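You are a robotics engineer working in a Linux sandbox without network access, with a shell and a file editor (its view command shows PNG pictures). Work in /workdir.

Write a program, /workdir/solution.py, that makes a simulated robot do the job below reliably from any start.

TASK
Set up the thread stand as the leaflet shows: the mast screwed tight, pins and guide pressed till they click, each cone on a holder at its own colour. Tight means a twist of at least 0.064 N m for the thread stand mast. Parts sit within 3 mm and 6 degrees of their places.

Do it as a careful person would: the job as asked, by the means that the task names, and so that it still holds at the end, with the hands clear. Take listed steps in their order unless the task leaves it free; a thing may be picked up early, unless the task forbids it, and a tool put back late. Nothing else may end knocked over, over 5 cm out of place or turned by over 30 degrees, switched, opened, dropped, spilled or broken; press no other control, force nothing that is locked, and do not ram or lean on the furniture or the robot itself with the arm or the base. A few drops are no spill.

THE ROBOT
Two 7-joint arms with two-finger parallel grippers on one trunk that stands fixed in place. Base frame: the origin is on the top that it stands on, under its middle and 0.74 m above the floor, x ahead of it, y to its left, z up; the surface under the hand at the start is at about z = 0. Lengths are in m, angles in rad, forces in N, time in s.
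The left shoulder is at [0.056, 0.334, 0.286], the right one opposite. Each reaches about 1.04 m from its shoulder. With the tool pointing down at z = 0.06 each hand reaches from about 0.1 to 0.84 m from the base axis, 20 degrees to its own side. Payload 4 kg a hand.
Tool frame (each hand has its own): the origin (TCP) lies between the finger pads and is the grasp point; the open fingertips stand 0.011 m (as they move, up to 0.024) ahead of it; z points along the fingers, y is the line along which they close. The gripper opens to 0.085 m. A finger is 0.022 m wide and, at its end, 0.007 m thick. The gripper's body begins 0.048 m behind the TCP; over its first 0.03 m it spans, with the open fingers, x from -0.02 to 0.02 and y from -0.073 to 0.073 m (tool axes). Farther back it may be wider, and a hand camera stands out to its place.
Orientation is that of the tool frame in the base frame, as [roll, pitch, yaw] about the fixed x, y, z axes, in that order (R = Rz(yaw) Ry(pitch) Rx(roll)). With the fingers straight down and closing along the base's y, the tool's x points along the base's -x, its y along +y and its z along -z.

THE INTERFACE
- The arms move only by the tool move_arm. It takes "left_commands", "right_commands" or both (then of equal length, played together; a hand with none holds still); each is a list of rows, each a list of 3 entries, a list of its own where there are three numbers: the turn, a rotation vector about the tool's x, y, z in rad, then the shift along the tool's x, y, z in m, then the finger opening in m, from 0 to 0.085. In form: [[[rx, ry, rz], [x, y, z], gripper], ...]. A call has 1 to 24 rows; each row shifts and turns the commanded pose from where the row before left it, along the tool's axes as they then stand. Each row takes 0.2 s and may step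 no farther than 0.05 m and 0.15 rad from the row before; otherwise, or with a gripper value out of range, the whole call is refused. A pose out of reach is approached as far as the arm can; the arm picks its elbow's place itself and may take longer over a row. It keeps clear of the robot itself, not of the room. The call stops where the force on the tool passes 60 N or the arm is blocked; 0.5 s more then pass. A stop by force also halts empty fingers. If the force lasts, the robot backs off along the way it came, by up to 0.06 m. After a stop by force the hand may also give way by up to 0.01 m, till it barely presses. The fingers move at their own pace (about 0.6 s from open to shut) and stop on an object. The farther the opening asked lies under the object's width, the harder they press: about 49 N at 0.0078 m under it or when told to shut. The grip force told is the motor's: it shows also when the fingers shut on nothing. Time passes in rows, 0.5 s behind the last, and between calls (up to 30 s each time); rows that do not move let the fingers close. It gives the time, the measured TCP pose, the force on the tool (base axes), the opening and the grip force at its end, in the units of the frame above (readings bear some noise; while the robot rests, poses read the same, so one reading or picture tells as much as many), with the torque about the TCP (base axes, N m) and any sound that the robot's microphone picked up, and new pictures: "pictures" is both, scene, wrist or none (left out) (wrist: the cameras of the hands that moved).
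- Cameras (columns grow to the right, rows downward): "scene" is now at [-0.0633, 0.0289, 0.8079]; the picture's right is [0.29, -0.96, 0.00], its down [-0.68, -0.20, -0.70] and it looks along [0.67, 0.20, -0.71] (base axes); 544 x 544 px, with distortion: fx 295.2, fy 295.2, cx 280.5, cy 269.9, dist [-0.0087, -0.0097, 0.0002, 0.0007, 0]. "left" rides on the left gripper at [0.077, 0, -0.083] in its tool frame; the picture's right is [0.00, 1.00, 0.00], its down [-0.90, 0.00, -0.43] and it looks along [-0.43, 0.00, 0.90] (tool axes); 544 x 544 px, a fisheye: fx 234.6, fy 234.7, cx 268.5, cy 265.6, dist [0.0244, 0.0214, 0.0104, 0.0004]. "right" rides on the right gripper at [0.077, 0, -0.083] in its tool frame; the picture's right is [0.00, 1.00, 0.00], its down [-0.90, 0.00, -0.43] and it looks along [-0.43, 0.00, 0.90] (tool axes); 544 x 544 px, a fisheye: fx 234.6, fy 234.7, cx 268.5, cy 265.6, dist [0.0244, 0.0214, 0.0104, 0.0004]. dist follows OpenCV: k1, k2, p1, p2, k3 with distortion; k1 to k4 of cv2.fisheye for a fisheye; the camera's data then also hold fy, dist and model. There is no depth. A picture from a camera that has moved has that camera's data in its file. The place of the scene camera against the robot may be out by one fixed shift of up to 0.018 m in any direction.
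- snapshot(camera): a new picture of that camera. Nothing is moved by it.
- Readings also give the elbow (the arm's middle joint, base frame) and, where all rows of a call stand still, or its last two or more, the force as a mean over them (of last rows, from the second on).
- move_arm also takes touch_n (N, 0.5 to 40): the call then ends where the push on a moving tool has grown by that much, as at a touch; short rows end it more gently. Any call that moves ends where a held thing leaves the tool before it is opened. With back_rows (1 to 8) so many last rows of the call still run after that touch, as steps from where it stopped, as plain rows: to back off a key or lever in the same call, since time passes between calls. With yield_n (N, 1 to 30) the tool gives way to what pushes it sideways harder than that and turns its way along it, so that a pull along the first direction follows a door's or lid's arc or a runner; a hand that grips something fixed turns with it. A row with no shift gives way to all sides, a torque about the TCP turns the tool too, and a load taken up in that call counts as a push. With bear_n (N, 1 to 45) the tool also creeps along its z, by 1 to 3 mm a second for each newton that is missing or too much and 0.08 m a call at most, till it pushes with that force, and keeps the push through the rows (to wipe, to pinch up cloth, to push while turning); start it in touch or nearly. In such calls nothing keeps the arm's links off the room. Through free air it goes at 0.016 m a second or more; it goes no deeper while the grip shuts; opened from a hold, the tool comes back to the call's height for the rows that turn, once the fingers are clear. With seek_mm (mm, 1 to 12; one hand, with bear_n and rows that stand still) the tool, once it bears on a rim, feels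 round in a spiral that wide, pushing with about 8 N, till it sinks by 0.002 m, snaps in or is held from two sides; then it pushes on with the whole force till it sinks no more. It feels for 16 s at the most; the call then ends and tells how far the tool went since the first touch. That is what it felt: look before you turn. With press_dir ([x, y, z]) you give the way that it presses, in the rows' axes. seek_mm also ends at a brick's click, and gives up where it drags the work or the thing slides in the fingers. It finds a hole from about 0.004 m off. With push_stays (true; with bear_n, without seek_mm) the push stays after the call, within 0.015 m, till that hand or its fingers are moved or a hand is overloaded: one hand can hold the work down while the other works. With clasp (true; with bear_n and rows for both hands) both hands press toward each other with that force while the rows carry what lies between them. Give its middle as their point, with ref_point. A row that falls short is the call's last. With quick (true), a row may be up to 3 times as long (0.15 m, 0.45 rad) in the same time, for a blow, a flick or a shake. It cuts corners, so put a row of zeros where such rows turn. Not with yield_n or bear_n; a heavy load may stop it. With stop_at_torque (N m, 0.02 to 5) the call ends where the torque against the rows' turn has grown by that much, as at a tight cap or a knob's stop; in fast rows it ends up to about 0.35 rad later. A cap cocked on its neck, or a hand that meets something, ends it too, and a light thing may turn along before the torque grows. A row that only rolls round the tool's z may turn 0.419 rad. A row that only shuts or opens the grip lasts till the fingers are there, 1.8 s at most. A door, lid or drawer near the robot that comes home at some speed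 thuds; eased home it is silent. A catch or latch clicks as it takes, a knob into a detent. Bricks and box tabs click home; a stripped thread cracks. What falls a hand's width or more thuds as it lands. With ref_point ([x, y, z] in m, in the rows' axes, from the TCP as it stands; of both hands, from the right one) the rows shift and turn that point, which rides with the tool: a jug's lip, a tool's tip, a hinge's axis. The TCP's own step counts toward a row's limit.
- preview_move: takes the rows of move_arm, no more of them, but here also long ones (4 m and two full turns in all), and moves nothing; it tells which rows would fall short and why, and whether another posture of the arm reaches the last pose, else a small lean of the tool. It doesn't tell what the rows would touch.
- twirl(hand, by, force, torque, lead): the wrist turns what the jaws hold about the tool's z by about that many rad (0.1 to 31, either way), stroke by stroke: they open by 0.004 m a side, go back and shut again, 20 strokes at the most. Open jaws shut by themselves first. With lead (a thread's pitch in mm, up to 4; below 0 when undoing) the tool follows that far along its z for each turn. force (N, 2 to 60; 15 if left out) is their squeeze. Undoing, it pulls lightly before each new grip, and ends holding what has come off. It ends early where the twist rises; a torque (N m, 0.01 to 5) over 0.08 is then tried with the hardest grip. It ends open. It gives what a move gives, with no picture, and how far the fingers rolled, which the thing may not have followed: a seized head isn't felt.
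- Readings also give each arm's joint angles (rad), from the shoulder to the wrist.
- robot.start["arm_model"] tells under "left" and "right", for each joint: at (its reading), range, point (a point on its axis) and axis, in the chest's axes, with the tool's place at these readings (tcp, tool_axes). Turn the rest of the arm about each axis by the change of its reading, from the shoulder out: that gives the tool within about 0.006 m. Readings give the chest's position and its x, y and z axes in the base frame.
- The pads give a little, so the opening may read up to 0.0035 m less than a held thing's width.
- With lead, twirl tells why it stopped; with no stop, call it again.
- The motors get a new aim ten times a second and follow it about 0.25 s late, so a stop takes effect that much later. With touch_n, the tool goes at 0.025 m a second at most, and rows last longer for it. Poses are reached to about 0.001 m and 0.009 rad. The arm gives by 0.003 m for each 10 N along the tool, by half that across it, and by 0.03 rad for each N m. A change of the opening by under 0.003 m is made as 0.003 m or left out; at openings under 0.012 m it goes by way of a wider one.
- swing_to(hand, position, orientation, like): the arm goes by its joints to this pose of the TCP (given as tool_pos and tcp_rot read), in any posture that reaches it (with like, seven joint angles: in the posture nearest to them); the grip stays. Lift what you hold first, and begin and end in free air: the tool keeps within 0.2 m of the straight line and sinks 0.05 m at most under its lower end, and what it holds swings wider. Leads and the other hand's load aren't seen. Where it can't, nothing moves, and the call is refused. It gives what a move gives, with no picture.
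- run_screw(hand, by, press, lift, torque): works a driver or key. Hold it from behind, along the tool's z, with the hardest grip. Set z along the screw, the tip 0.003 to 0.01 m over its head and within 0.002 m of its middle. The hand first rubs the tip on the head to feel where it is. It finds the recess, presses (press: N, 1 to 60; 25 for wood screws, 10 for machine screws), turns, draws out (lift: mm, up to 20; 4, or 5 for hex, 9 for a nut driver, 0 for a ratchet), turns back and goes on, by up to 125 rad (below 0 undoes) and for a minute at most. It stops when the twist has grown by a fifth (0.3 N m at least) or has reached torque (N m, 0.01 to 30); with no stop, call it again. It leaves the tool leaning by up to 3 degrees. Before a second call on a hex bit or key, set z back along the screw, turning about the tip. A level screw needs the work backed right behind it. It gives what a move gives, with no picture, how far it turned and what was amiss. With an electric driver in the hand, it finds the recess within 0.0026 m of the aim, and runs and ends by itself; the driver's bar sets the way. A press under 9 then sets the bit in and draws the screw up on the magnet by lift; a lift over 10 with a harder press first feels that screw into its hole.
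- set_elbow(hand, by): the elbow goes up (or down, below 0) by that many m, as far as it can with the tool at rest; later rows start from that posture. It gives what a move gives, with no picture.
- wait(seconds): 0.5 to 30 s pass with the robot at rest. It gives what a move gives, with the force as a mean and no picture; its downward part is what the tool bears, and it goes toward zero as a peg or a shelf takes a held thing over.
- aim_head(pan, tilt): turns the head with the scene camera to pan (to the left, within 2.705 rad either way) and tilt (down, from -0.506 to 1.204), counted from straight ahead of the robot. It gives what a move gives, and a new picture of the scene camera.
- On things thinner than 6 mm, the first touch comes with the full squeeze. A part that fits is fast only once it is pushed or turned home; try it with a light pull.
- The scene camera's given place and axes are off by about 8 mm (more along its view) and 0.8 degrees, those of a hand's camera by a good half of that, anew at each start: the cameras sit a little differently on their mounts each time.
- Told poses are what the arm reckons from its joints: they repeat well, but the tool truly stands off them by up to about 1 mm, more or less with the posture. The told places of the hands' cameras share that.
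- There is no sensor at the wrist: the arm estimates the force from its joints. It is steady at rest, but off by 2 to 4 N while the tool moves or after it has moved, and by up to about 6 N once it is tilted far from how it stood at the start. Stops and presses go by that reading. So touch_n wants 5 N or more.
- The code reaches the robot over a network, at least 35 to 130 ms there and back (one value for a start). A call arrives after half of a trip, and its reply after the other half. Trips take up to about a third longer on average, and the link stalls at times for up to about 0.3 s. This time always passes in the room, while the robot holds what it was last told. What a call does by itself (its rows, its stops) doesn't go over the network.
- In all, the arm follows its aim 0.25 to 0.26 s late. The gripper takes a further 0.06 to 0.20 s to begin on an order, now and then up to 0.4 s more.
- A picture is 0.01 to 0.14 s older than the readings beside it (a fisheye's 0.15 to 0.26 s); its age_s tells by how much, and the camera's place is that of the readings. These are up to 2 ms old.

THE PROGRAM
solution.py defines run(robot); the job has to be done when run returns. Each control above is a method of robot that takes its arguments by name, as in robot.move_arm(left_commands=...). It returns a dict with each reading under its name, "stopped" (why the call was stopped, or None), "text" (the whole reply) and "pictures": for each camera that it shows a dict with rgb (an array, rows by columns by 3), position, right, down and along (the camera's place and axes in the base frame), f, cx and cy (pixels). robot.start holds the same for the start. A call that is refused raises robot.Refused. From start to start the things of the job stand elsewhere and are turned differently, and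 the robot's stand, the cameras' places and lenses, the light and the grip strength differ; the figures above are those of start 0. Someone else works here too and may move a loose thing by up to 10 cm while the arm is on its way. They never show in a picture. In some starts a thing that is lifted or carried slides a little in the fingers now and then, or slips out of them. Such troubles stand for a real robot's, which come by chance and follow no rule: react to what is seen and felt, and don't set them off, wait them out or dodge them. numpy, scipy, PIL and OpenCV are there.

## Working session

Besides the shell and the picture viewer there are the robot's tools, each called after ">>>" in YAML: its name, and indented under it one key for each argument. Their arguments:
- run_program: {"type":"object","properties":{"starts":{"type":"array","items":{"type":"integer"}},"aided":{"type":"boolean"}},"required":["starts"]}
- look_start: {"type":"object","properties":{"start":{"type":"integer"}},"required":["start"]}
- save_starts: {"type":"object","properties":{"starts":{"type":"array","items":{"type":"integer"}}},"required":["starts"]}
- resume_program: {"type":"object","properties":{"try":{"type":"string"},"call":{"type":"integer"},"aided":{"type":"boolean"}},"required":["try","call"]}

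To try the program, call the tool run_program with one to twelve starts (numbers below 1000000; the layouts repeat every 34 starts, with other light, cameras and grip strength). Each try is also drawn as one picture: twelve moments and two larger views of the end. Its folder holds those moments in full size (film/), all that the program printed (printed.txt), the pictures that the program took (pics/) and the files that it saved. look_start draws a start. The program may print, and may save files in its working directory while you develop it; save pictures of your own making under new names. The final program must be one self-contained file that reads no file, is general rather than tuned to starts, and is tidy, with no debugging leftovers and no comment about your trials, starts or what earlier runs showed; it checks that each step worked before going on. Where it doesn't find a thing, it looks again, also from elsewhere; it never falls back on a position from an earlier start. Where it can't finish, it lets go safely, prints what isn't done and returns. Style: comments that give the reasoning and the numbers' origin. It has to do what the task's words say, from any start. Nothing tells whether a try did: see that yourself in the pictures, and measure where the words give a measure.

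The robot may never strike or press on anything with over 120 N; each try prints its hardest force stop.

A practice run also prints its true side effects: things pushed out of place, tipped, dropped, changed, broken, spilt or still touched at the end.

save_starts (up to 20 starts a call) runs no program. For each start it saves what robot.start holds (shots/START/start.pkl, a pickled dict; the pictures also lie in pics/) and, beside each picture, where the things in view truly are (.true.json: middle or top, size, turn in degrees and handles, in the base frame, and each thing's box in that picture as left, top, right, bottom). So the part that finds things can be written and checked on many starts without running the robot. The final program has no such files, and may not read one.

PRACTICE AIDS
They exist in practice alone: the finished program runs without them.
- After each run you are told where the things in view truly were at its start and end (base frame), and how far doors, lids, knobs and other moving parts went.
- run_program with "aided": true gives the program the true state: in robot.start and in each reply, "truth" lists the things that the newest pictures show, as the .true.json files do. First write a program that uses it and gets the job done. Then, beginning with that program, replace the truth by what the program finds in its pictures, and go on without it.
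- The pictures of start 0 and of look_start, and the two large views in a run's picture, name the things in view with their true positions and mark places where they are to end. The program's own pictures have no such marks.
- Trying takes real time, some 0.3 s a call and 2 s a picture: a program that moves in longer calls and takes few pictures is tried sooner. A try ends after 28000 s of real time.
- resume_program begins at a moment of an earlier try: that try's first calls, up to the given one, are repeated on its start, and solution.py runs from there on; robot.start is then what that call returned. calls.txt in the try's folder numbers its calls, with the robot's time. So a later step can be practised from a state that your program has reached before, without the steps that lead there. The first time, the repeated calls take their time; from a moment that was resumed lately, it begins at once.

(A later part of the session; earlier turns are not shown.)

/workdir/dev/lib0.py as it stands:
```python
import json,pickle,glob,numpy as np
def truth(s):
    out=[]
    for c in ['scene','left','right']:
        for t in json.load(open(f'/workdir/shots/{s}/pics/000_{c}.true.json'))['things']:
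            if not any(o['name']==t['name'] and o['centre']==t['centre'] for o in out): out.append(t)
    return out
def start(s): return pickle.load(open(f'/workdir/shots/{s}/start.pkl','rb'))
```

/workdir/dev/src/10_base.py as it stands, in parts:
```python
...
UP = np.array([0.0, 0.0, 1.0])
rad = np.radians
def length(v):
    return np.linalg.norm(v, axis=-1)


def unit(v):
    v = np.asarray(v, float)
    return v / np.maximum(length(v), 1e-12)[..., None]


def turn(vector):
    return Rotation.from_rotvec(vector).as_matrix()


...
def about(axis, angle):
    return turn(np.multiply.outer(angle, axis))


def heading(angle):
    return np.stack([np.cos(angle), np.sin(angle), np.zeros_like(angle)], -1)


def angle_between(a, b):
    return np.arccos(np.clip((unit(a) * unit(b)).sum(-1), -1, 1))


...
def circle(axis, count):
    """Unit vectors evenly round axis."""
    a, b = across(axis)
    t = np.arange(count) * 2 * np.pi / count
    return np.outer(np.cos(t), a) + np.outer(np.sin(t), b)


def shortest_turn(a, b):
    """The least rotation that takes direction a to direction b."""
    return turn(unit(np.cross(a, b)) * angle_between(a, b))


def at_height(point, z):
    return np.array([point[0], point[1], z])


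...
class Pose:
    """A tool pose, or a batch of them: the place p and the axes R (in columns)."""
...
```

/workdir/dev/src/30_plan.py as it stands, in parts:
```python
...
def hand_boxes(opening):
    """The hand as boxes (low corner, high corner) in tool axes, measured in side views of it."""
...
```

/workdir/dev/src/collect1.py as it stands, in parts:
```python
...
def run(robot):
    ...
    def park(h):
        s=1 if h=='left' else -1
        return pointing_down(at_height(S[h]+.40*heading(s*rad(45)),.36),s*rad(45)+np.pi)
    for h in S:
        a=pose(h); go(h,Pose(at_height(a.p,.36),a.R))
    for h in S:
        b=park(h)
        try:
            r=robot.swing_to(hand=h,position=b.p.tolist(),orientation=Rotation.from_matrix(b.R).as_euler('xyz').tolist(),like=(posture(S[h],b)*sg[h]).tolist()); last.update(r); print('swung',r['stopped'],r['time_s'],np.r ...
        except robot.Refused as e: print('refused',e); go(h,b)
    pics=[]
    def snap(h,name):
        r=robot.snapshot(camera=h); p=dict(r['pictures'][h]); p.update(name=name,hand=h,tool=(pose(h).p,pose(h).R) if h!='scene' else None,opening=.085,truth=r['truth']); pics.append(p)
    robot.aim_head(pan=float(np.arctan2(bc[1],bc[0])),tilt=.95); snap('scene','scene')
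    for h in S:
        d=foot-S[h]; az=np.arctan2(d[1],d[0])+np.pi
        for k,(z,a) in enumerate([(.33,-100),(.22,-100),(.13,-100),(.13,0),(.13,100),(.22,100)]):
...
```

View /workdir/dev/a.png

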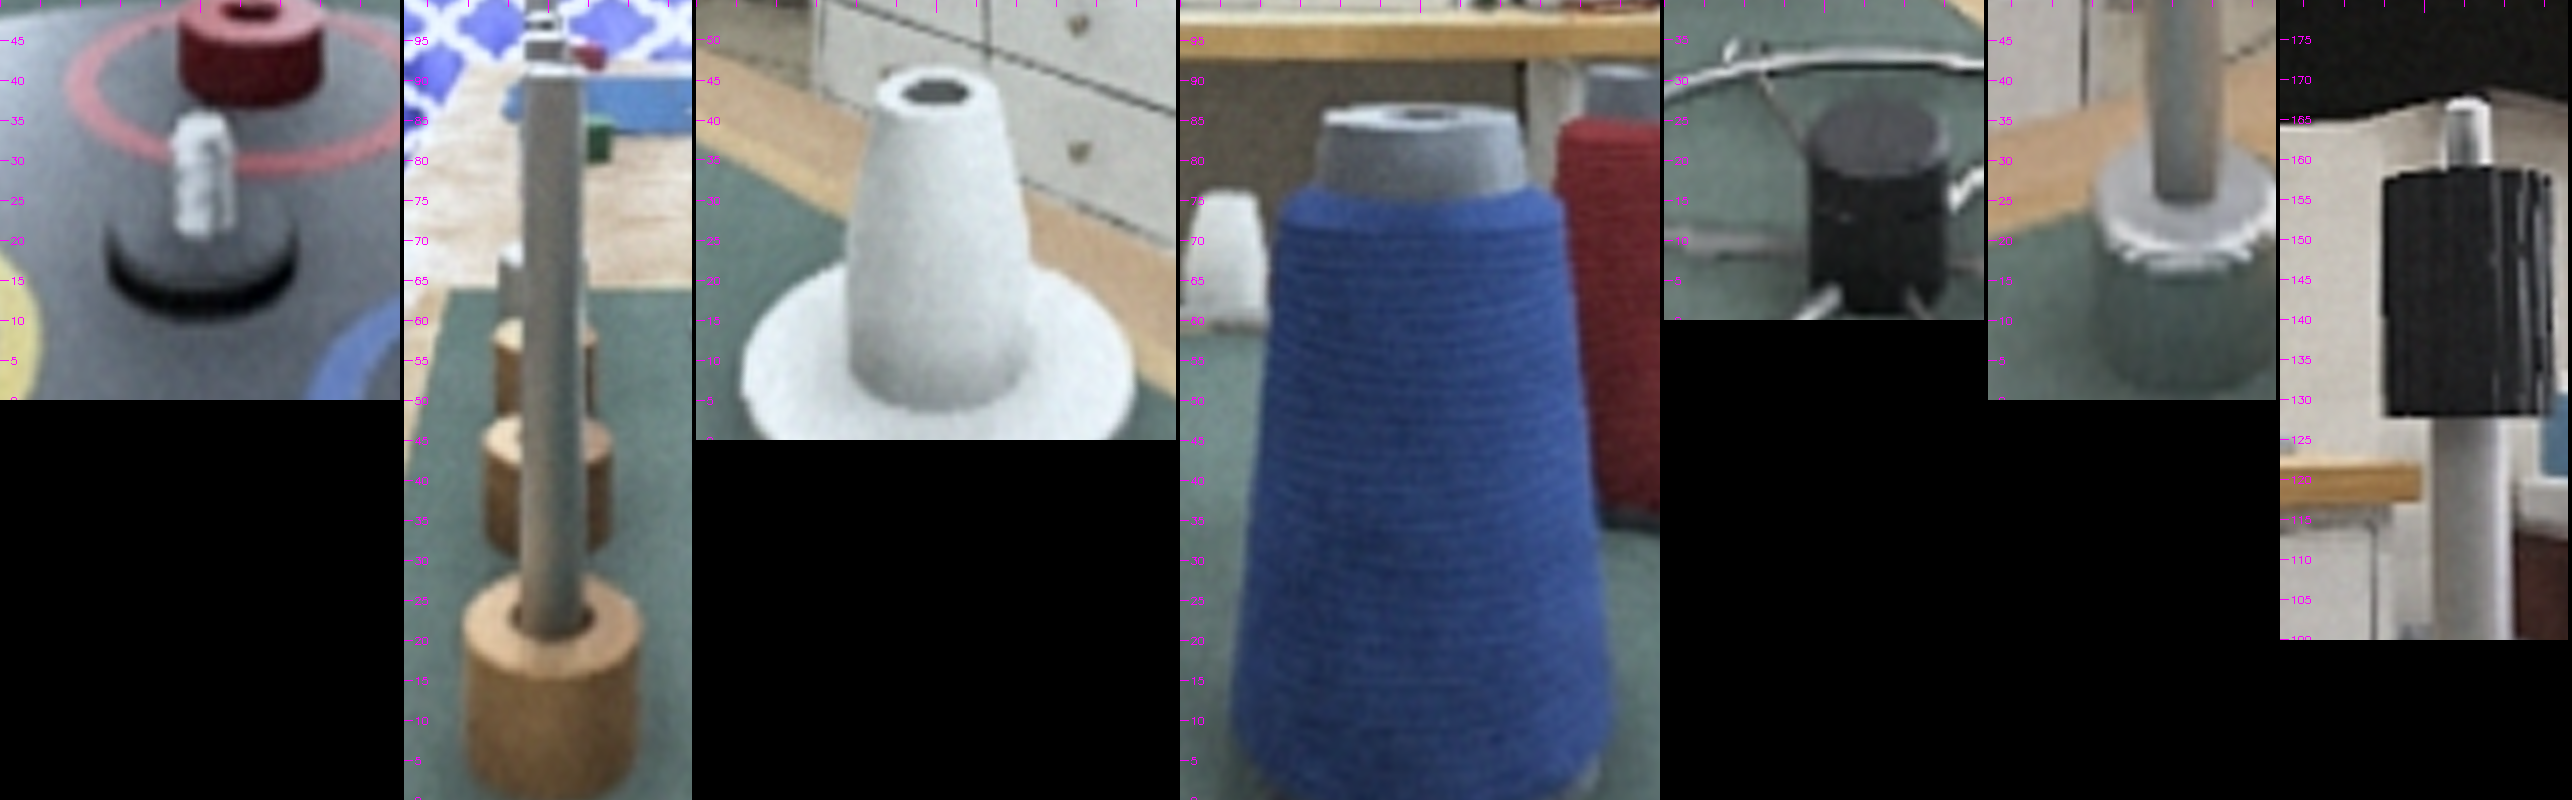

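```bash
cd /workdir/dev; cat > src/20_parts.py <<'E'


# ----------------------------------------------------------------------------------------------
# The kit. Every part is a body of revolution. Sizes were measured in close pictures and by touch.
# ----------------------------------------------------------------------------------------------
COLOURS = ("blue", "red", "yellow")   # the order of the rings, anticlockwise round the foot
BOARD_TOP, FOOT_TOP = 0.009, 0.021
BOARD_HALF = np.array([0.300, 0.165])
FOOT_RADIUS, RING_CIRCLE = 0.088, 0.052


class Kind:
    """A shape. Its outline runs from below round the outside to the top, as (radius, height) in mm
    with the look of the stretch that ends there. key is the look and height by which it is spotted."""

    def __init__(self, name, outline, key=None, wire=None):
        self.name, self.key, self.wire = name, key, wire
        self.corners = np.array([c[:2] for c in outline]) / 1000
        self.looks = np.array([c[2] for c in outline[1:]])
        self.along = np.diff(self.corners, axis=0)
        self.normal = unit(self.along[:, ::-1] * [1, -1])
        self.offset = (self.normal * self.corners[:-1]).sum(1)
        self.radius, self.height = self.corners.max(0)


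MAST = Kind("mast", [(0, 0), (12, 0, "steel"), (12, 14, "steel"), (10.5, 16, "shine"), (5, 16, "shine"),
                     (5, 120, "steel"), (11, 120, "black"), (11, 152, "black"), (3, 152, "black"),
                     (3, 160, "shine"), (0, 160, "shine")], key=("black", 0.136))
PIN = Kind("pin", [(0, 0), (3, 0, "shine"), (4, 1, "shine"), (4, 84, "steel"), (3, 85, "shine"), (0, 85, "shine")],
           key=("shine", 0.0425))
COLLAR = Kind("collar", [(11, 0), (11, 16, "wood"), (5, 16, "wood"), (5, 0, "hole")], key=("wood", 0.012))
HOLDER = Kind("holder", [(4.5, 0), (24, 0, "white"), (24, 3, "white"), (12, 3, "white"), (12, 15, "white"),
                         (7.5, 36, "white"), (4.5, 36, "white"), (4.5, 0, "hole")], key=("white", 0.010))
GUIDE = Kind("guide", [(0, 0), (8.7, 0, "black"), (8.7, 18, "black"), (0, 18, "black")], key=("black", 0.009),
             wire=(0.047, 0.003))
CONES = {c: Kind(c + " cone", [(14, 0), (23, 0, "grey"), (23, 2, "grey"), (24, 4, c), (18, 65, c), (16.5, 67, c),
                               (13.2, 67, c), (12, 78, "grey"), (5, 78, "grey"), (14, 0, "hole")], key=(c, 0.035))
         for c in COLOURS}
BOSSES = {c: Kind(c + " boss", [(30.6, 0), (25.3, 0, c), (12, 0, "grey"), (12, 10, c), (4.2, 10, c), (4.2, 0, "hole")])
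          for c in COLOURS}


@dataclass(frozen=True, eq=False)
class Part:
    """A part somewhere: the middle of its lower end, and its axis."""
    kind: Kind
    base: np.ndarray
    axis: np.ndarray

    def at(self, height):
        return self.base + np.multiply.outer(height, self.axis)

    @property
    def middle(self):
        return self.at(self.kind.height / 2)

    @property
    def tilt(self):
        return angle_between(self.axis, UP)

    def moved(self, shift, rotation=np.eye(3), pivot=0.0):
        return Part(self.kind, pivot + rotation @ (self.base - pivot) + shift, rotation @ self.axis)

    def held_in(self, tool):
        return Part(self.kind, tool.R.T @ (self.base - tool.p), tool.R.T @ self.axis)

    def carried_by(self, tool):
        return self.moved(tool.p, tool.R)

    def hits(self, origin, rays):
        """For each ray, how far it goes till it meets the part (or infinity), and what look it meets."""
        k, o = self.kind, origin - self.base
        oz, dz = o @ self.axis, (rays @ self.axis)[:, None]
        oo, od, dd = o @ o - oz ** 2, (rays @ o)[:, None] - oz * dz, 1 - dz ** 2
        # Each stretch of the outline lies on the cone a * radius + b * height = offset.
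        (a, b), rest = k.normal.T, k.offset - k.normal[:, 1] * oz
        square, half, fixed = a * a * dd - (b * dz) ** 2, a * a * od + rest * b * dz, a * a * oo - rest ** 2
        root = np.sqrt(np.maximum(half ** 2 - square * fixed, 0))
        t = (np.multiply.outer([-1, 1], root) - half) / np.where(np.abs(square) < 1e-12, 1e-12, square)
        r = np.sqrt(np.maximum(oo + 2 * od * t + dd * t * t, 0)) - k.corners[:-1, 0]
        h = oz + dz * t - k.corners[:-1, 1]
        share = (r * k.along[:, 0] + h * k.along[:, 1]) / (k.along ** 2).sum(1)
        t = np.where((t > 0) & (share >= 0) & (share <= 1) & (np.abs(a * r + b * h) < 1e-6), t, np.inf).min(0)
        return t.min(1), k.looks[t.argmin(1)]

    def lines(self, origin, step):
        """Points, step apart, on all that may show as an edge from origin, and the lines' directions."""
        k, points, directions = self.kind, [], []
        for r, h in k.corners[k.corners[:, 0] > 0]:
            out = circle(self.axis, int(np.clip(2 * np.pi * r / step, 10, 80)))
            points.append(self.at(h) + r * out)
            directions.append(np.cross(self.axis, out))
        oz = (origin - self.base) @ self.axis
        toward = origin - self.at(oz)
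        for (r, h), (dr, dh), (a, b), offset in zip(k.corners, k.along, k.normal, k.offset):
            if abs(offset - b * oz) < abs(a) * length(toward):   # else this stretch has no silhouette
                grazing = np.arccos((offset - b * oz) / (a * length(toward)))
                count = min(40, int(np.hypot(dr, dh) / step))
                s = (np.arange(count) + 0.5) / max(count, 1)
                for out in about(self.axis, np.array([-grazing, grazing])) @ unit(toward):
                    points.append(self.at(h + s * dh) + np.outer(r + s * dr, out))
                    directions.append(np.tile(unit(dr * out + dh * self.axis), (count, 1)))
        return np.concatenate(points), np.concatenate(directions)

    @cached_property
    def surface(self):
        """Points all over the part, about 6 mm apart."""
        k = self.kind
        rings = [c + s * d for c, d in zip(k.corners, k.along)
                 for s in np.linspace(0, 1, int(length(d) / 0.006) + 2)[:-1]]
        rings += [(k.wire[0] + out, k.wire[1]) for out in (-0.025, -0.012, 0, 0.007)] if k.wire else []
        return np.concatenate([self.at(h) + r * circle(self.axis, int(r / 0.001) + 3) for r, h in rings])


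@dataclass(frozen=True)
class Foot:
    """The middle of the foot's top, and the direction from there to the blue ring."""
    centre: np.ndarray
    yaw: float

    def ring(self, colour):
        return self.centre + RING_CIRCLE * heading(self.yaw + COLOURS.index(colour) * 2 * np.pi / 3)

    @property
    def bosses(self):
        return [Part(BOSSES[c], self.ring(c), UP) for c in COLOURS]

    @classmethod
    def of(cls, bosses):
        centre = np.mean([b.base for b in bosses], 0)
        out = bosses[0].base - centre
        return cls(centre, np.arctan2(out[1], out[0]))
E
cat > src/25_see.py <<'E'


# ----------------------------------------------------------------------------------------------
# Pictures
# ----------------------------------------------------------------------------------------------
PLATE_GREY = 78.0   # each camera's colours are scaled so that the foot's plate reads this grey


def ramp(x, zero, one):
    return np.clip((x - zero) / (one - zero), 0, 1)


def likeness(look, rgb):
    """0 to 1: how much these colours are like that look. Steel mirrors its surroundings and has none."""
    r, g, b = np.moveaxis(rgb + 4, -1, 0)
    warm, sunny = (r - g) / (r + g), (g - b) / (g + b)
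    darkest, brightest = np.minimum(np.minimum(r, g), b), np.maximum(np.maximum(r, g), b)
    match look:
        case "red":
            return ramp(warm - np.maximum(sunny, 0), 0.05, 0.18)
        case "yellow":
            return ramp(sunny - np.maximum(warm, 0), 0.09, 0.22)
        case "blue":
            return ramp((b - r) / (b + r), 0.07, 0.20) * ramp(-sunny, 0.02, 0.10)
        case "wood":
            return ramp(warm, 0.04, 0.12) * ramp(sunny, 0.06, 0.14)
        case "green":
            return ramp(-warm, 0.02, 0.045) * ramp(sunny, 0.0, 0.02) * ramp(brightest, 170, 150)
        case "white":
            return ramp(darkest, 110, 160) * ramp(darkest / brightest, 0.68, 0.82)
        case "shine":
            return ramp(darkest, 90, 190) * ramp(darkest / brightest, 0.60, 0.80)
        case "black":
            return ramp(brightest, 85, 50)
    return np.zeros_like(r)


LOOKS_KNOWN = COLOURS + ("wood", "white", "shine", "black")


class Eye:
    """What is learnt about one camera: how it sits (shift, then turn, in its own axes) and its tint."""

    def __init__(self):
        self.mount, self.gain = np.zeros(6), np.ones(3)


class View:
    def __init__(self, picture, eye, tool=None, opening=None):
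        self.eye, self.tool, self.opening = eye, tool, opening
        self.rgb = cv2.GaussianBlur(np.asarray(picture["rgb"], np.float32), (0, 0), 0.6)
        axes = Rotation.from_matrix(np.column_stack([picture[k] for k in ("right", "down", "along")]))
        self.told = Pose(np.asarray(picture["position"], float), axes.as_matrix())
        self.focal = np.array([picture["f"], picture.get("fy", picture["f"])])
        self.centre = np.array([picture["cx"], picture["cy"]])
        self.bend, self.fisheye = picture.get("dist", np.zeros(5)), picture.get("model") == "fisheye"

    @property
    def camera(self):
        return Pose(self.told.p + self.told.R @ self.eye.mount[:3], self.told.R @ turn(self.eye.mount[3:]))

    def pixels(self, points):
        camera = self.camera
        q = (points - camera.p) @ camera.R
        out = np.hypot(q[..., 0], q[..., 1]) + 1e-12
        angle = np.arctan2(out, q[..., 2])
        t, terms = (angle, self.bend[:4]) if self.fisheye else (np.tan(np.minimum(angle, 1.1)), self.bend[:2])
        t = t * np.polyval([*terms[::-1], 1], t * t)
        return q[..., :2] * (t / out)[..., None] * self.focal + self.centre

    def colours(self, points):
        """The colours at an array of rows by columns of points."""
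        return cv2.remap(self.rgb, self.pixels(points).astype(np.float32), None, cv2.INTER_LINEAR) * self.eye.gain

    def sees(self, points):
        """Which points are in the picture and not behind the hand."""
        uv = self.pixels(points)
        seen = ((uv > 3) & (uv < np.array(self.rgb.shape[1::-1]) - 4)).all(-1)
        if self.fisheye:
            seen &= length(uv - self.centre) < 262   # the lens fills a circle of about 275 px
        if self.tool is not None:
            origin = (self.camera.p - self.tool.p) @ self.tool.R
            way = (points - self.camera.p) @ self.tool.R + 1e-12
            for box in hand_boxes(self.opening)[:7]:
                a, b = (box[0] - origin) / way, (box[1] - origin) / way
                enter, leave = np.minimum(a, b).max(-1), np.maximum(a, b).min(-1)
                seen &= ~((enter < leave) & (enter < 1) & (leave > 0))
        return seen


# ----------------------------------------------------------------------------------------------
# Fitting shapes to the edges in pictures
# ----------------------------------------------------------------------------------------------
@dataclass
class Edges:
    """Points on the expected edges; the way across each; and where along that way it was found."""
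    points: np.ndarray
    ways: np.ndarray
    pixel: np.ndarray    # a pixel's size at the point
    miss: np.ndarray     # in pixels
    trust: np.ndarray    # 0 to 1
    plain: np.ndarray    # the edge should show against any background

    def weights(self, reach):
        return self.trust / (1 + (self.miss / (0.25 * reach + 0.1)) ** 2) / self.pixel ** 2


def first_hits(parts, origin, points):
    rays = unit(points - origin)
    far, look = np.full(len(rays), np.inf), np.full(len(rays), "", "U6")
    for part in parts:
        to = part.middle - origin
        near = np.flatnonzero(length(np.cross(rays, to)) < np.hypot(part.kind.radius, part.kind.height / 2))
        t, met = part.hits(origin, rays[near])
        first = t < far[near]
        far[near[first]], look[near[first]] = t[first], met[first]
    return far, look


def find_edges(view, parts, others, reach):
    """Work out which edges of the parts the view should show, and seek each within reach pixels."""
    origin, focal = view.camera.p, view.focal[0]
    lines = [part.lines(origin, 2.5 * length(part.middle - origin) / focal) for part in parts]
    solid = sum(len(p) for p, _ in lines)
    for part in parts:
        if part.kind.wire:
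            out = circle(part.axis, 90)
            lines.append((part.at(part.kind.wire[1]) + part.kind.wire[0] * out, np.cross(part.axis, out)))
    points, directions = (np.concatenate(x) for x in zip(*lines))
    wire = np.arange(len(points)) >= solid
    far, ways = length(points - origin), unit(np.cross(directions, points - origin))
    pixel = far / focal
    step = ways * pixel[:, None]
    # A line is an edge if nothing is in front of it and the looks on its two sides differ.
    (far_a, look_a), (far_b, look_b) = (first_hits([*parts, *others], origin, points + s * step) for s in (-0.5, 0.5))
    shown = (np.minimum(far_a, far_b) > far - 0.004) & (wire | (look_a != look_b))
    shown &= wire | (np.minimum(far_a, far_b) < far + 0.004)
    shown[shown] = view.sees(points[shown] - 2 * step[shown]) & view.sees(points[shown] + 2 * step[shown])
    points, ways, pixel, step, wire, look_a, look_b = (
        x[shown] for x in (points, ways, pixel, step, wire, look_a, look_b))
    plain = wire | np.isin(look_a, LOOKS_KNOWN) | np.isin(look_b, LOOKS_KNOWN)
    if not len(points):
        return Edges(points, ways, pixel, pixel, pixel, plain)

    s = np.arange(-reach - 2.5, reach + 2.6, 0.5)
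    rgb = view.colours(points[:, None] + s[:, None] * step[:, None])
    s, before, after = s[4:-4], rgb[:, :-8], rgb[:, 8:]   # the colours 2 px to each side
    strength = length(rgb[:, 6:-2] - rgb[:, 2:-6])
    strength[wire] = np.maximum(2 * rgb[wire, 4:-4] - before[wire] - after[wire], 0).mean(-1)
    fitting = np.where((wire | ~plain)[:, None], 1.0, 0 * strength)
    for look in set(LOOKS_KNOWN) & {*look_a, *look_b}:
        side = ((look_a == look) * 1.0 - (look_b == look)) * ~wire
        like = likeness(look, rgb[side != 0])
        fitting[side != 0] = np.maximum(fitting[side != 0], side[side != 0, None] * (like[:, :-8] - like[:, 8:]))
    peak = (strength[:, 1:-1] >= strength[:, :-2]) & (strength[:, 1:-1] > strength[:, 2:])
    trust = peak * (ramp(strength, 8, 30) * ramp(fitting, 0.1, 0.5))[:, 1:-1]
    best = (trust * strength[:, 1:-1] ** 0.3 / (1 + (s[1:-1] / (reach + 1)) ** 2)).argmax(1)
    rows = np.arange(len(best))
    low, top, high = (strength[rows, best + i] for i in range(3))
    miss = s[best + 1] + 0.25 * np.clip((high - low) / np.maximum(2 * top - low - high, 1e-6), -1, 1)
    return Edges(points, ways, pixel, miss, trust[rows, best] * np.where(plain, 1, 0.4), plain)


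@dataclass
class Fit:
    parts: list
    share: float        # of the plain edges, how many were found where they should be
    count: int          # how many plain edges were in view
    spread: np.ndarray  # covariance of the shift and turn

    @property
    def part(self):
        return self.parts[0]


def fit(parts, views, shift, tip, others=(), reaches=(6, 4, 2.5, 1.5, 1.5), axes=np.eye(3), pivot=None):
    """Move the parts as one body onto their edges. shift and tip tell how far they may well be off,
    along and about the axes."""
    pivot = np.mean([p.middle for p in parts], 0) if pivot is None else pivot
    frame = np.kron(np.eye(2), axes)
    stiffness = frame @ np.diag(np.r_[shift * np.ones(3), tip * np.ones(3)] ** -2.0) @ frame.T
    gone = np.zeros(6)
    for reach in reaches:
        found = [find_edges(view, parts, others, reach) for view in views]
        slopes = np.concatenate([np.c_[e.ways, np.cross(e.points - pivot, e.ways)] for e in found])
        miss, pixel, trust, plain = (np.concatenate([getattr(e, k) for e in found])
                                     for k in ("miss", "pixel", "trust", "plain"))
        change = np.zeros(6)
        for _ in range(4):
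            left = miss - slopes @ change / pixel
            weighted = slopes.T * trust / (1 + (left / (0.25 * reach + 0.1)) ** 2) / pixel ** 2
            spread = np.linalg.inv(weighted @ slopes + stiffness)
            change = spread @ (weighted @ (miss * pixel) - stiffness @ gone)
        parts = [p.moved(change[:3], turn(change[3:]), pivot) for p in parts]
        pivot, gone = pivot + change[:3], gone + change
    good = (np.abs(left) < 0.9) & (trust > 0.3)
    return Fit(parts, good[plain].sum() / max(plain.sum(), 1), plain.sum(), spread)


FIXED = 1e-5


def fit_foot(foot, views, others=(), reaches=(6, 4, 2.5, 1.5), off=0.01):
    found = fit(foot.bosses, views, (off, off, FIXED), (FIXED, FIXED, 0.2), others, reaches)
    return Foot.of(found.parts), found


def calibrate(feet, views):
    """Find how a hand's camera sits, from its views of the foot (feet: a guess for each view).
    Returns the foot and the share of its edges that agree."""
    eye = views[0].eye
    # First each view by itself, so that the edges are told apart while the mount is still unknown.
    each = [fit(f.bosses, [v], 0.02, 0.1, reaches=(10, 8, 6, 4, 2.5, 1.5)).parts for f, v in zip(feet, views)]
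    found = [find_edges(v, parts, (), 1.5) for v, parts in zip(views, each)]
    foot = Foot.of(each[0])
    foot = replace(foot, centre=at_height(foot.centre, FOOT_TOP))
    # The mount is said to be off by about 5 mm and half a degree, and more along the view.
    stiffness = np.diag(np.array([1, 1, 1, 0.006, 0.006, 0.010, 0.015, 0.015, 0.015]) ** -2.0)
    for round_ in range(8):
        normal, pull, good = stiffness.copy(), -stiffness @ np.r_[0, 0, 0, eye.mount], []
        for i, view in enumerate(views):
            camera = view.camera
            if round_ == 0:
                e, alone = found[i], Foot.of(each[i])
                tipped = shortest_turn(each[i][0].axis, UP)
                meant = foot.centre + (e.points - alone.centre) @ (about(UP, foot.yaw - alone.yaw) @ tipped).T
                miss, weights = e.miss * e.pixel + ((e.points - meant) * e.ways).sum(1), e.weights(1.5)
            else:
                reach = max(1.5, 5 - round_)
                e = find_edges(view, foot.bosses, (), reach)
                miss, weights = e.miss * e.pixel, e.weights(reach)
            slopes = np.c_[e.ways[:, :2], np.cross(e.points - foot.centre, e.ways)[:, 2],
                           -e.ways @ camera.R, -np.cross(e.points - camera.p, e.ways) @ camera.R]
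            normal += slopes.T * weights @ slopes
            pull += slopes.T * weights @ miss
            good.append(np.mean((np.abs(e.miss) < 1.5) & (e.trust > 0.3)) if len(miss) else 0)
        change = np.linalg.solve(normal, pull)
        foot = Foot(foot.centre + [*change[:2], 0], foot.yaw + change[2])
        eye.mount = eye.mount + change[3:]
    return foot, min(good)


def balance(foot, views):
    """Set the camera's gain by the bare plate between the rings."""
    spots = np.array([foot.centre + r * heading(foot.yaw + rad(a + 120 * k))
                      for k in range(3) for a in (52, 60, 68) for r in (0.05, 0.06, 0.07)])
    grey = np.concatenate([v.colours(spots[None])[0, v.sees(spots)] for v in views])
    views[0].eye.gain = views[0].eye.gain * PLATE_GREY / np.median(grey, 0)


# ----------------------------------------------------------------------------------------------
# Searching
# ----------------------------------------------------------------------------------------------
def grid(centre, half, cell, z):
    s = np.arange(-round(half / cell), round(half / cell) + 1) * cell
    x, y = np.meshgrid(centre[0] + s, centre[1] + s)
    return np.stack([x, y, np.full_like(x, z)], -1)


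def overhead(views, points, look):
    """The likeness at points, as a mean over the views that see them; and where any view does."""
    seen = np.array([v.sees(points) for v in views])
    like = np.array([likeness(look, v.colours(points)) for v in views])
    return ((like * seen).sum(0) / np.maximum(seen.sum(0), 1)).astype(np.float32), seen.any(0)


def spot_foot(view, near, half):
    """Where three rings of the right colours and size lie round a dull plate: (score, foot)."""
    cell = 0.003
    points = grid(near, half, cell, FOOT_TOP)
    rgb = view.colours(points) + 10
    r, g, b = np.moveaxis(rgb / rgb.sum(-1, keepdims=True), -1, 0) * view.sees(points)
    tints = {"blue": b - (r + g) / 2, "red": r - g - np.abs(g - b) / 2, "yellow": g - b - np.abs(r - g) / 2}
    # A ring is more tinted than the plate just inside and just outside it.
    radius = length(grid((0, 0), 0.042, cell, 0))
    on, inside, outside = (np.float32((radius > a) & (radius < b))
                           for a, b in ((0.024, 0.032), (0.016, 0.022), (0.034, 0.040)))
    ringness = {}
    for colour, tint in tints.items():
        a, b, c = (cv2.filter2D(np.float32(tint), -1, k / k.sum()) for k in (on, inside, outside))
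        ringness[colour] = cv2.dilate(np.maximum(2 * a - b - c, 0) * ramp(a - c, 0, 0.01), np.ones((3, 3)))
    best = (0, None)
    for yaw in rad(np.arange(0, 360, 5.0)):
        shifts = [np.round(Foot(0, yaw).ring(c)[1::-1] / cell).astype(int) for c in COLOURS]
        score = np.prod([np.roll(ringness[c], -s, (0, 1)) for c, s in zip(COLOURS, shifts)], 0)
        if score.max() ** (1 / 3) > best[0]:
            best = (score.max() ** (1 / 3), Foot(points.reshape(-1, 3)[score.argmax()], yaw))
    return best
E
cat > mods.py <<'E'
import glob,pickle,sys,time
for _f in sorted(glob.glob('/workdir/dev/src/[0-9]*.py')):
    exec(compile(open(_f).read(),_f,'exec'),globals())
np.set_printoptions(precision=4,suppress=True,linewidth=200)
def load(f): return pickle.load(open(f,'rb'))
def things(T): return T['things'] if isinstance(T,dict) else T
def true_foot(T):
    f=[t for t in things(T) if 'foot' in t['name']][0]; return Foot(np.r_[f['centre'][:2],FOOT_TOP],rad(f['yaw']+30))
def mkview(p,eye): return View(p,eye,Pose(*p['tool']) if p.get('tool') is not None else None,p.get('opening',.085))
def overlay(view,parts,others=(),size=400,reach=1.5,pad=12):
    e=find_edges(view,parts,others,reach)
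    uv=view.pixels(np.concatenate([p.surface for p in parts])); c=(uv.min(0)+uv.max(0))/2; h=(uv.max(0)-uv.min(0)).max()/2+pad
    k=size/(2*h); M=np.array([[k,0,-(c[0]-h)*k],[0,k,-(c[1]-h)*k]])
    im=np.ascontiguousarray(np.clip(cv2.warpAffine(view.rgb*np.float32(view.eye.gain),M,(size,size),flags=cv2.INTER_CUBIC),0,255).astype(np.uint8)[:,:,::-1])
    for q,m,t in zip(view.pixels(e.points),e.miss,e.trust):
        cv2.circle(im,tuple(int(v*8) for v in M@[*q,1]),9,(0,255,0) if abs(m)<.9 and t>.3 else (255,0,255),-1,cv2.LINE_AA,3)
    return im
def tile(ims,cols,out='a.png'):
    ims=list(ims)
    while len(ims)%cols: ims.append(ims[0]*0)
    cv2.imwrite(out,np.vstack([np.hstack(ims[i:i+cols]) for i in range(0,len(ims),cols)]))
def label(im,s): cv2.putText(im,s,(3,14),0,.5,(0,255,255),1); return im
E
cat > t1.py <<'E'
from mods import *
from lib0 import truth,start
for s in range(34):
    st=start(s); f=true_foot(truth(s)); v=View(st['pictures']['scene'],Eye()); t=time.time()
    sc,g=spot_foot(v,(.5,0),.55)
    print(s,'%.3f'%sc,np.round((g.centre-f.centre)[:2]*1000),round(np.degrees((g.yaw-f.yaw+np.pi)%(2*np.pi)-np.pi)),'%.2f'%(time.time()-t),[t['foot_top_z'] for t in truth(s) if 'foot' in t['name']][0])
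E
python t1.py
```

```text
0 0.086 [-5. -8.] -1 0.10 [0.009, 0.037]
1 0.067 [21.  3.] 1 0.08 [0.009, 0.037]
2 0.051 [ 3. -2.] 0 0.08 [0.009, 0.037]
3 0.079 [12. 10.] -2 0.08 [0.009, 0.037]
4 0.065 [8. 6.] -3 0.08 [0.009, 0.037]
5 0.051 [-23. -15.] 1 0.08 [0.009, 0.037]
6 0.051 [  8. -10.] -5 0.08 [0.009, 0.037]
7 0.061 [ 8. 22.] 0 0.08 [0.009, 0.037]
8 0.060 [-27. -23.] -3 0.08 [0.009, 0.037]
9 0.061 [ 4. -5.] 1 0.08 [0.009, 0.037]
10 0.047 [-7. 15.] 0 0.08 [0.009, 0.037]
11 0.071 [-13.   8.] 0 0.08 [0.009, 0.037]
12 0.073 [-1.  4.] -6 0.08 [0.009, 0.037]
13 0.055 [17. 23.] -3 0.08 [0.009, 0.037]
14 0.071 [ 18. -13.] -6 0.08 [0.009, 0.037]
15 0.074 [  3. -17.] -5 0.08 [0.009, 0.037]
16 0.054 [-2. 12.] 0 0.08 [0.009, 0.037]
17 0.052 [12. -7.] -2 0.08 [0.009, 0.037]
18 0.066 [-6.  9.] -3 0.08 [0.009, 0.037]
19 0.064 [13. -3.] 0 0.08 [0.009, 0.037]
20 0.059 [12. 11.] 0 0.08 [0.009, 0.037]
21 0.054 [-19.  18.] 0 0.08 [0.009, 0.037]
22 0.048 [10.  8.] -3 0.08 [0.009, 0.037]
23 0.048 [ 6. -4.] -2 0.08 [0.009, 0.037]
24 0.058 [-6.  5.] 0 0.08 [0.009, 0.037]
25 0.073 [ 9. -3.] 1 0.08 [0.009, 0.037]
26 0.072 [-7.  7.] -1 0.08 [0.009, 0.037]
27 0.047 [ -4. -10.] -3 0.08 [0.009, 0.037]
28 0.047 [-28.   3.] -3 0.08 [0.009, 0.037]
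29 0.081 [-7.  1.] 1 0.08 [0.009, 0.037]
30 0.063 [ 6. -4.] -1 0.08 [0.009, 0.037]
31 0.061 [16. 15.] 0 0.08 [0.009, 0.037]
32 0.056 [ 8. 19.] 1 0.08 [0.009, 0.037]
33 0.051 [14. 22.] -3 0.08 [0.009, 0.037]
```

```bash
cd /workdir/dev; cat > t2.py <<'E'
from mods import *
ims=[]; out={}
for s in (2,29,15,10):
    P=load(f'../runs/016_start{s}/pics.pkl'); f=true_foot(P[1]['truth'])
    for h in ('left','right'):
        for sub in ([0,1,3,4],[0,1,2,3,4]):
            eye=Eye(); V=[mkview(p,eye) for p in P if p['hand']==h and 'cal' in p['name']]; V=[V[i] for i in sub]
            t=time.time(); sp=[spot_foot(v,f.centre,.15) for v in V]
            g,sh=calibrate([x[1] for x in sp],V); balance(g,V)
            print(s,h,np.round([x[0] for x in sp],2),np.round((g.centre-f.centre)[:2]*1000,1),round(np.degrees((g.yaw-f.yaw+np.pi)%(2*np.pi)-np.pi),1),np.round(eye.mount*1000,1),'%.2f'%sh,np.round(eye.gain,2),'%.1fs'%(time.time()-t))
        out[s,h]=(eye.mount,eye.gain,g.centre,g.yaw)
        print('   per view',[np.round((fit_foot(g,[v])[0].centre-g.centre)[:2]*1000,2) for v in V])
        if h=='left': ims+=[overlay(V[i],g.bosses,size=450) for i in (0,2)]
pickle.dump(out,open('cal16.pkl','wb'))
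tile(ims,4)
E
python t2.py
```

```text
2 left [0.23 0.23 0.22 0.22] [ 1.3 -0.4] -0.1 [ 5.2  5.6 -5.  -9.   0.9  0.6] 0.88 [1.22 1.16 1.15] 0.4s
2 left [0.23 0.23 0.21 0.22 0.22] [ 1.3 -0.5] -0.6 [ 5.5  5.5 -5.1 -9.4 -1.8  8.8] 0.88 [1.22 1.17 1.16] 0.5s
   per view [array([0.16, 0.22]), array([ 0.11, -0.07]), array([-0.15, -0.16]), array([-0.04,  0.08]), array([0.07, 0.23])]
2 right [0.21 0.21 0.2  0.2 ] [-1.4  0.9] 0.1 [-3.5  2.  -7.6 -7.5  0.1  1.7] 0.89 [1.05 1.04 1.07] 0.4s
2 right [0.21 0.21 0.2  0.2  0.2 ] [-1.4  0.9] 0.6 [-4.3  2.2 -7.7 -7.   4.3 -7.5] 0.89 [1.05 1.05 1.08] 0.5s
   per view [array([-0.1 ,  0.05]), array([-0.05, -0.02]), array([0.07, 0.1 ]), array([ 0.07, -0.09]), array([-0.15,  0.01])]
29 left [0.24 0.24 0.27 0.25] [-0.8 -0.4] 0.6 [ -2.1  -0.8   4.4 -12.8  -3.8 -19.8] 0.89 [1.05 1.02 1.04] 0.4s
29 left [0.24 0.24 0.24 0.27 0.25] [-0.8 -0.4] 0.7 [ -2.5  -0.7   4.4 -12.7  -2.2 -21.8] 0.89 [1.04 1.02 1.04] 0.5s
   per view [array([-0.1 ,  0.22]), array([ 0.13, -0.06]), array([-0.05, -0.12]), array([0.02, 0.04]), array([-0.16,  0.14])]
29 right [0.22 0.24 0.22 0.22] [-0.5  0.8] -0.1 [ 1.  -2.3 -2.1 -4.3  0.7  4.8] 0.90 [0.85 0.92 0.97] 0.4s
29 right [0.22 0.24 0.24 0.22 0.22] [-0.6  0.8] 0.1 [ 0.9 -2.3 -2.  -4.   1.6  1.9] 0.90 [0.86 0.93 0.98] 0.5s
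   per view [array([0.07, 0.12]), array([-0.07, -0.12]), array([-0.04,  0.11]), array([ 0.11, -0.08]), array([-0.03,  0.12])]
15 left [0.2  0.21 0.26 0.24] [ 0.4 -0.1] -1.0 [ 3.4  1.5 -1.7 -5.4 -5.   0. ] 0.92 [0.75 0.74 0.71] 0.4s
15 left [0.2  0.21 0.23 0.26 0.24] [ 0.3 -0.1] -1.1 [ 3.4  1.6 -1.7 -5.2 -5.4  1.2] 0.91 [0.74 0.72 0.69] 0.5s
   per view [array([-0.15, -0.05]), array([0.09, 0.04]), array([-0.  , -0.06]), array([0.02, 0.05]), array([-0.14, -0.02])]
15 right [0.2  0.21 0.22 0.21] [-0.2 -1. ] -0.3 [ 0.5 -1.6 -5.9  2.7 -5.3  0.1] 0.88 [0.92 0.92 0.91] 0.4s
15 right [0.2  0.21 0.24 0.22 0.21] [-0.2 -1.1] -0.3 [ 0.4 -1.7 -5.9  2.5 -4.7 -1.4] 0.87 [0.94 0.94 0.93] 0.5s
   per view [array([ 0.31, -0.  ]), array([-0.08,  0.04]), array([ 0.02, -0.05]), array([-0.13, -0.01]), array([0.24, 0.06])]
10 left [0.21 0.2  0.22 0.22] [-0.5 -0.3] -0.9 [ 1.2  2.  -8.2  1.   0.3  6.2] 0.90 [0.88 0.89 0.9 ] 0.4s
10 left [0.21 0.2  0.22 0.22 0.22] [-0.5 -0.3] -0.8 [ 1.2  1.8 -8.2  0.4  0.9  3.7] 0.89 [0.89 0.89 0.9 ] 0.5s
   per view [array([-0.32, -0.14]), array([0.05, 0.07]), array([0.08, 0.06]), array([0.12, 0.06]), array([-0.49, -0.54])]
10 right [0.23 0.24 0.23 0.23] [ 1.5 -0.3] -0.3 [-0.7  4.   6.3 -1.2  3.4 -2.2] 0.89 [1.05 1.07 1.09] 0.4s
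10 right [0.23 0.24 0.25 0.23 0.23] [ 1.5 -0.2] -0.3 [-0.4  4.1  6.4 -0.9  2.3 -1.5] 0.89 [1.05 1.07 1.09] 0.5s
   per view [array([-0.04, -0.21]), array([-0.06,  0.01]), array([0.  , 0.11]), array([0.07, 0.  ]), array([ 0.  , -0.23])]
```

View /workdir/dev/a.png

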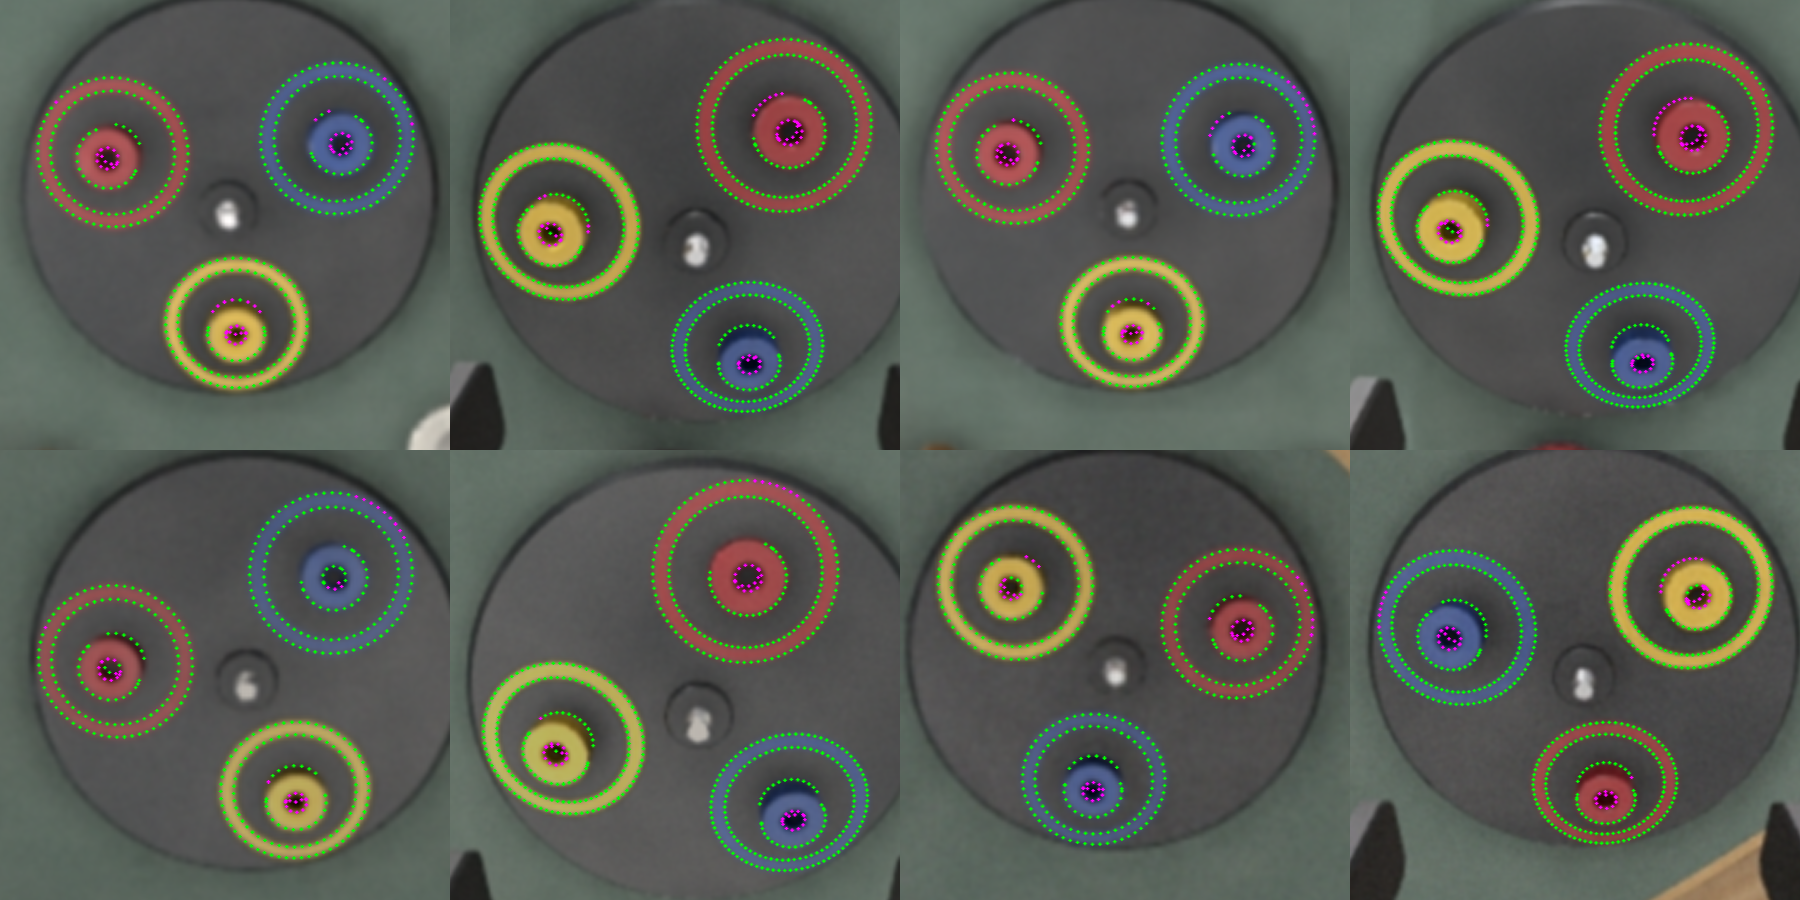

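```bash
cd /workdir/dev; cat > t2.py <<'E'
from mods import *
out={}
for s in (2,29,15,10):
    P=load(f'../runs/016_start{s}/pics.pkl'); f=true_foot(P[1]['truth'])
    for h in ('left','right'):
            eye=Eye(); V=[mkview(p,eye) for p in P if p['hand']==h]
            t=time.time(); sp=[spot_foot(v,f.centre,.15) for v in V]
            print('  ',np.round([x[0] for x in sp],2))
            V=[v for v,x in zip(V,sp) if x[0]>.12 and length(x[1].centre-f.centre)<.02]; sp=[x for x in sp if x[0]>.12 and length(x[1].centre-f.centre)<.02]
            g,sh=calibrate([x[1] for x in sp],V); balance(g,V)
            print(s,h,len(V),np.round((g.centre-f.centre)[:2]*1000,1),round(np.degrees((g.yaw-f.yaw+np.pi)%(2*np.pi)-np.pi),1),np.round(eye.mount*1000,1),'%.2f'%sh,np.round(eye.gain,2),'%.1fs'%(time.time()-t))
            out[s,h]=(eye.mount,eye.gain,g.centre,g.yaw)
            print('   per view',*[np.round((fit_foot(g,[v])[0].centre-g.centre)[:2]*1000,1) for v in V])
D='../runs/006_start0/'
eye=Eye(); V=[View(load(D+n+'.pkl'),eye) for n in ('foot_top','foot_top2','foot_side','cone_top','holder_top')]
f=Foot(np.array([.469,.041,FOOT_TOP]),3.2477)
g,sh=calibrate([f]*5,V); balance(g,V); print(g,sh,eye.mount,eye.gain); out[0,'left']=(eye.mount,eye.gain,g.centre,g.yaw)
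print(load(D+'foot_top.pkl').keys())
pickle.dump(out,open('cal16.pkl','wb'))
E
python t2.py
```

```text
   [0.23 0.23 0.21 0.22 0.22 0.19 0.2 ]
2 left 7 [ 1.2 -0.5] -0.1 [ 5.   5.8 -5.3 -8.2  1.4  1.6] 0.86 [1.19 1.14 1.11] 0.7s
   per view [0.1 0.1] [ 0.2 -0.1] [-0.1 -0.2] [-0.  0.] [0.1 0.3] [-0.1  0.2] [-0.2  0.1]
   [0.21 0.21 0.2  0.2  0.2  0.14 0.2  0.2  0.17]
2 right 9 [-1.4  1. ] 0.1 [-3.6  2.4 -7.7 -6.1  0.7  1.6] 0.80 [1.02 1.02 1.04] 0.9s
   per view [-0.1 -0. ] [-0.1 -0. ] [0.  0.1] [ 0.1 -0.1] [-0.2  0.1] [ 0.1 -0.4] [0.1 0.1] [ 0.1 -0. ] [0.3 0.1]
   [0.24 0.24 0.24 0.27 0.25 0.2  0.2 ]
29 left 7 [-0.8 -0.4] -0.5 [ -0.3  -0.5   4.2 -11.7 -14.   -1.9] 0.87 [1.01 0.99 1.01] 0.7s
   per view [-0.   0.1] [ 0.2 -0. ] [-0.1 -0.1] [ 0. -0.] [-0.3  0.2] [0.1 0.2] [-0.4  0.1]
   [0.22 0.24 0.24 0.22 0.22 0.13 0.21 0.23 0.18]
29 right 9 [-0.6  0.8] -0.5 [ 1.8 -1.8 -2.1 -2.1 -2.9 10.7] 0.76 [0.86 0.92 0.98] 0.9s
   per view [ 0.2 -0. ] [-0.1 -0.1] [-0.   0.1] [ 0.1 -0.1] [-0.1  0.2] [0.1 0.2] [-0.1  0. ] [-0.  -0.1] [0.  0.1]
   [0.2  0.21 0.23 0.26 0.24 0.23 0.18 0.17 0.18]
15 left 9 [ 0.3 -0.1] -0.7 [ 3.4  1.7 -1.6 -4.4 -4.4 -5. ] 0.82 [0.75 0.72 0.69] 0.9s
   per view [ 0.  -0.1] [0.1 0.1] [ 0.  -0.1] [0.1 0. ] [-0.2  0. ] [-0.1  0. ] [-0.1 -0. ] [-0.1  0.2] [-0.6 -0.1]
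   [0.2  0.21 0.24 0.22 0.21 0.11 0.19]
15 right 6 [-0.2 -1.1] -0.5 [ 0.8 -1.8 -5.9  2.1 -6.8  2.6] 0.88 [0.93 0.92 0.91] 0.6s
   per view [0.3 0. ] [-0.1  0. ] [ 0.  -0.1] [-0.1 -0. ] [0.3 0. ] [0.1 0. ]
   [0.21 0.2  0.22 0.22 0.22 0.09 0.14]
10 left 6 [-0.5 -0.3] -0.5 [ 1.   1.4 -8.2 -1.4  2.3 -1. ] 0.89 [0.88 0.89 0.89] 0.6s
   per view [-0.2 -0.1] [0.  0.1] [0.1 0. ] [0.1 0.1] [-0.6 -0.6] [ 0.  -0.1]
   [0.23 0.24 0.25 0.23 0.23 0.23 0.19]
10 right 7 [ 1.5 -0.2] -0.5 [ 0.   4.2  6.2 -0.7 -0.1  0.3] 0.82 [1.03 1.06 1.07] 0.7s
   per view [ 0.1 -0.2] [-0.1  0.1] [-0.   0.1] [0.1 0.1] [-0.1 -0.2] [ 0.1 -0.2] [ 0.1 -0.5]
Foot(centre=array([0.4698, 0.0415, 0.021 ]), yaw=np.float64(-3.0357220400405613)) 0.6824034334763949 [ 0.0017 -0.0017  0.0085 -0.0111 -0.     -0.0007] [0.82   0.7687 0.7032]
dict_keys(['position', 'right', 'down', 'along', 'f', 'cx', 'cy', 'fy', 'dist', 'model', 'age_s', 'rgb', 'tool', 'truth', 'grip'])
```

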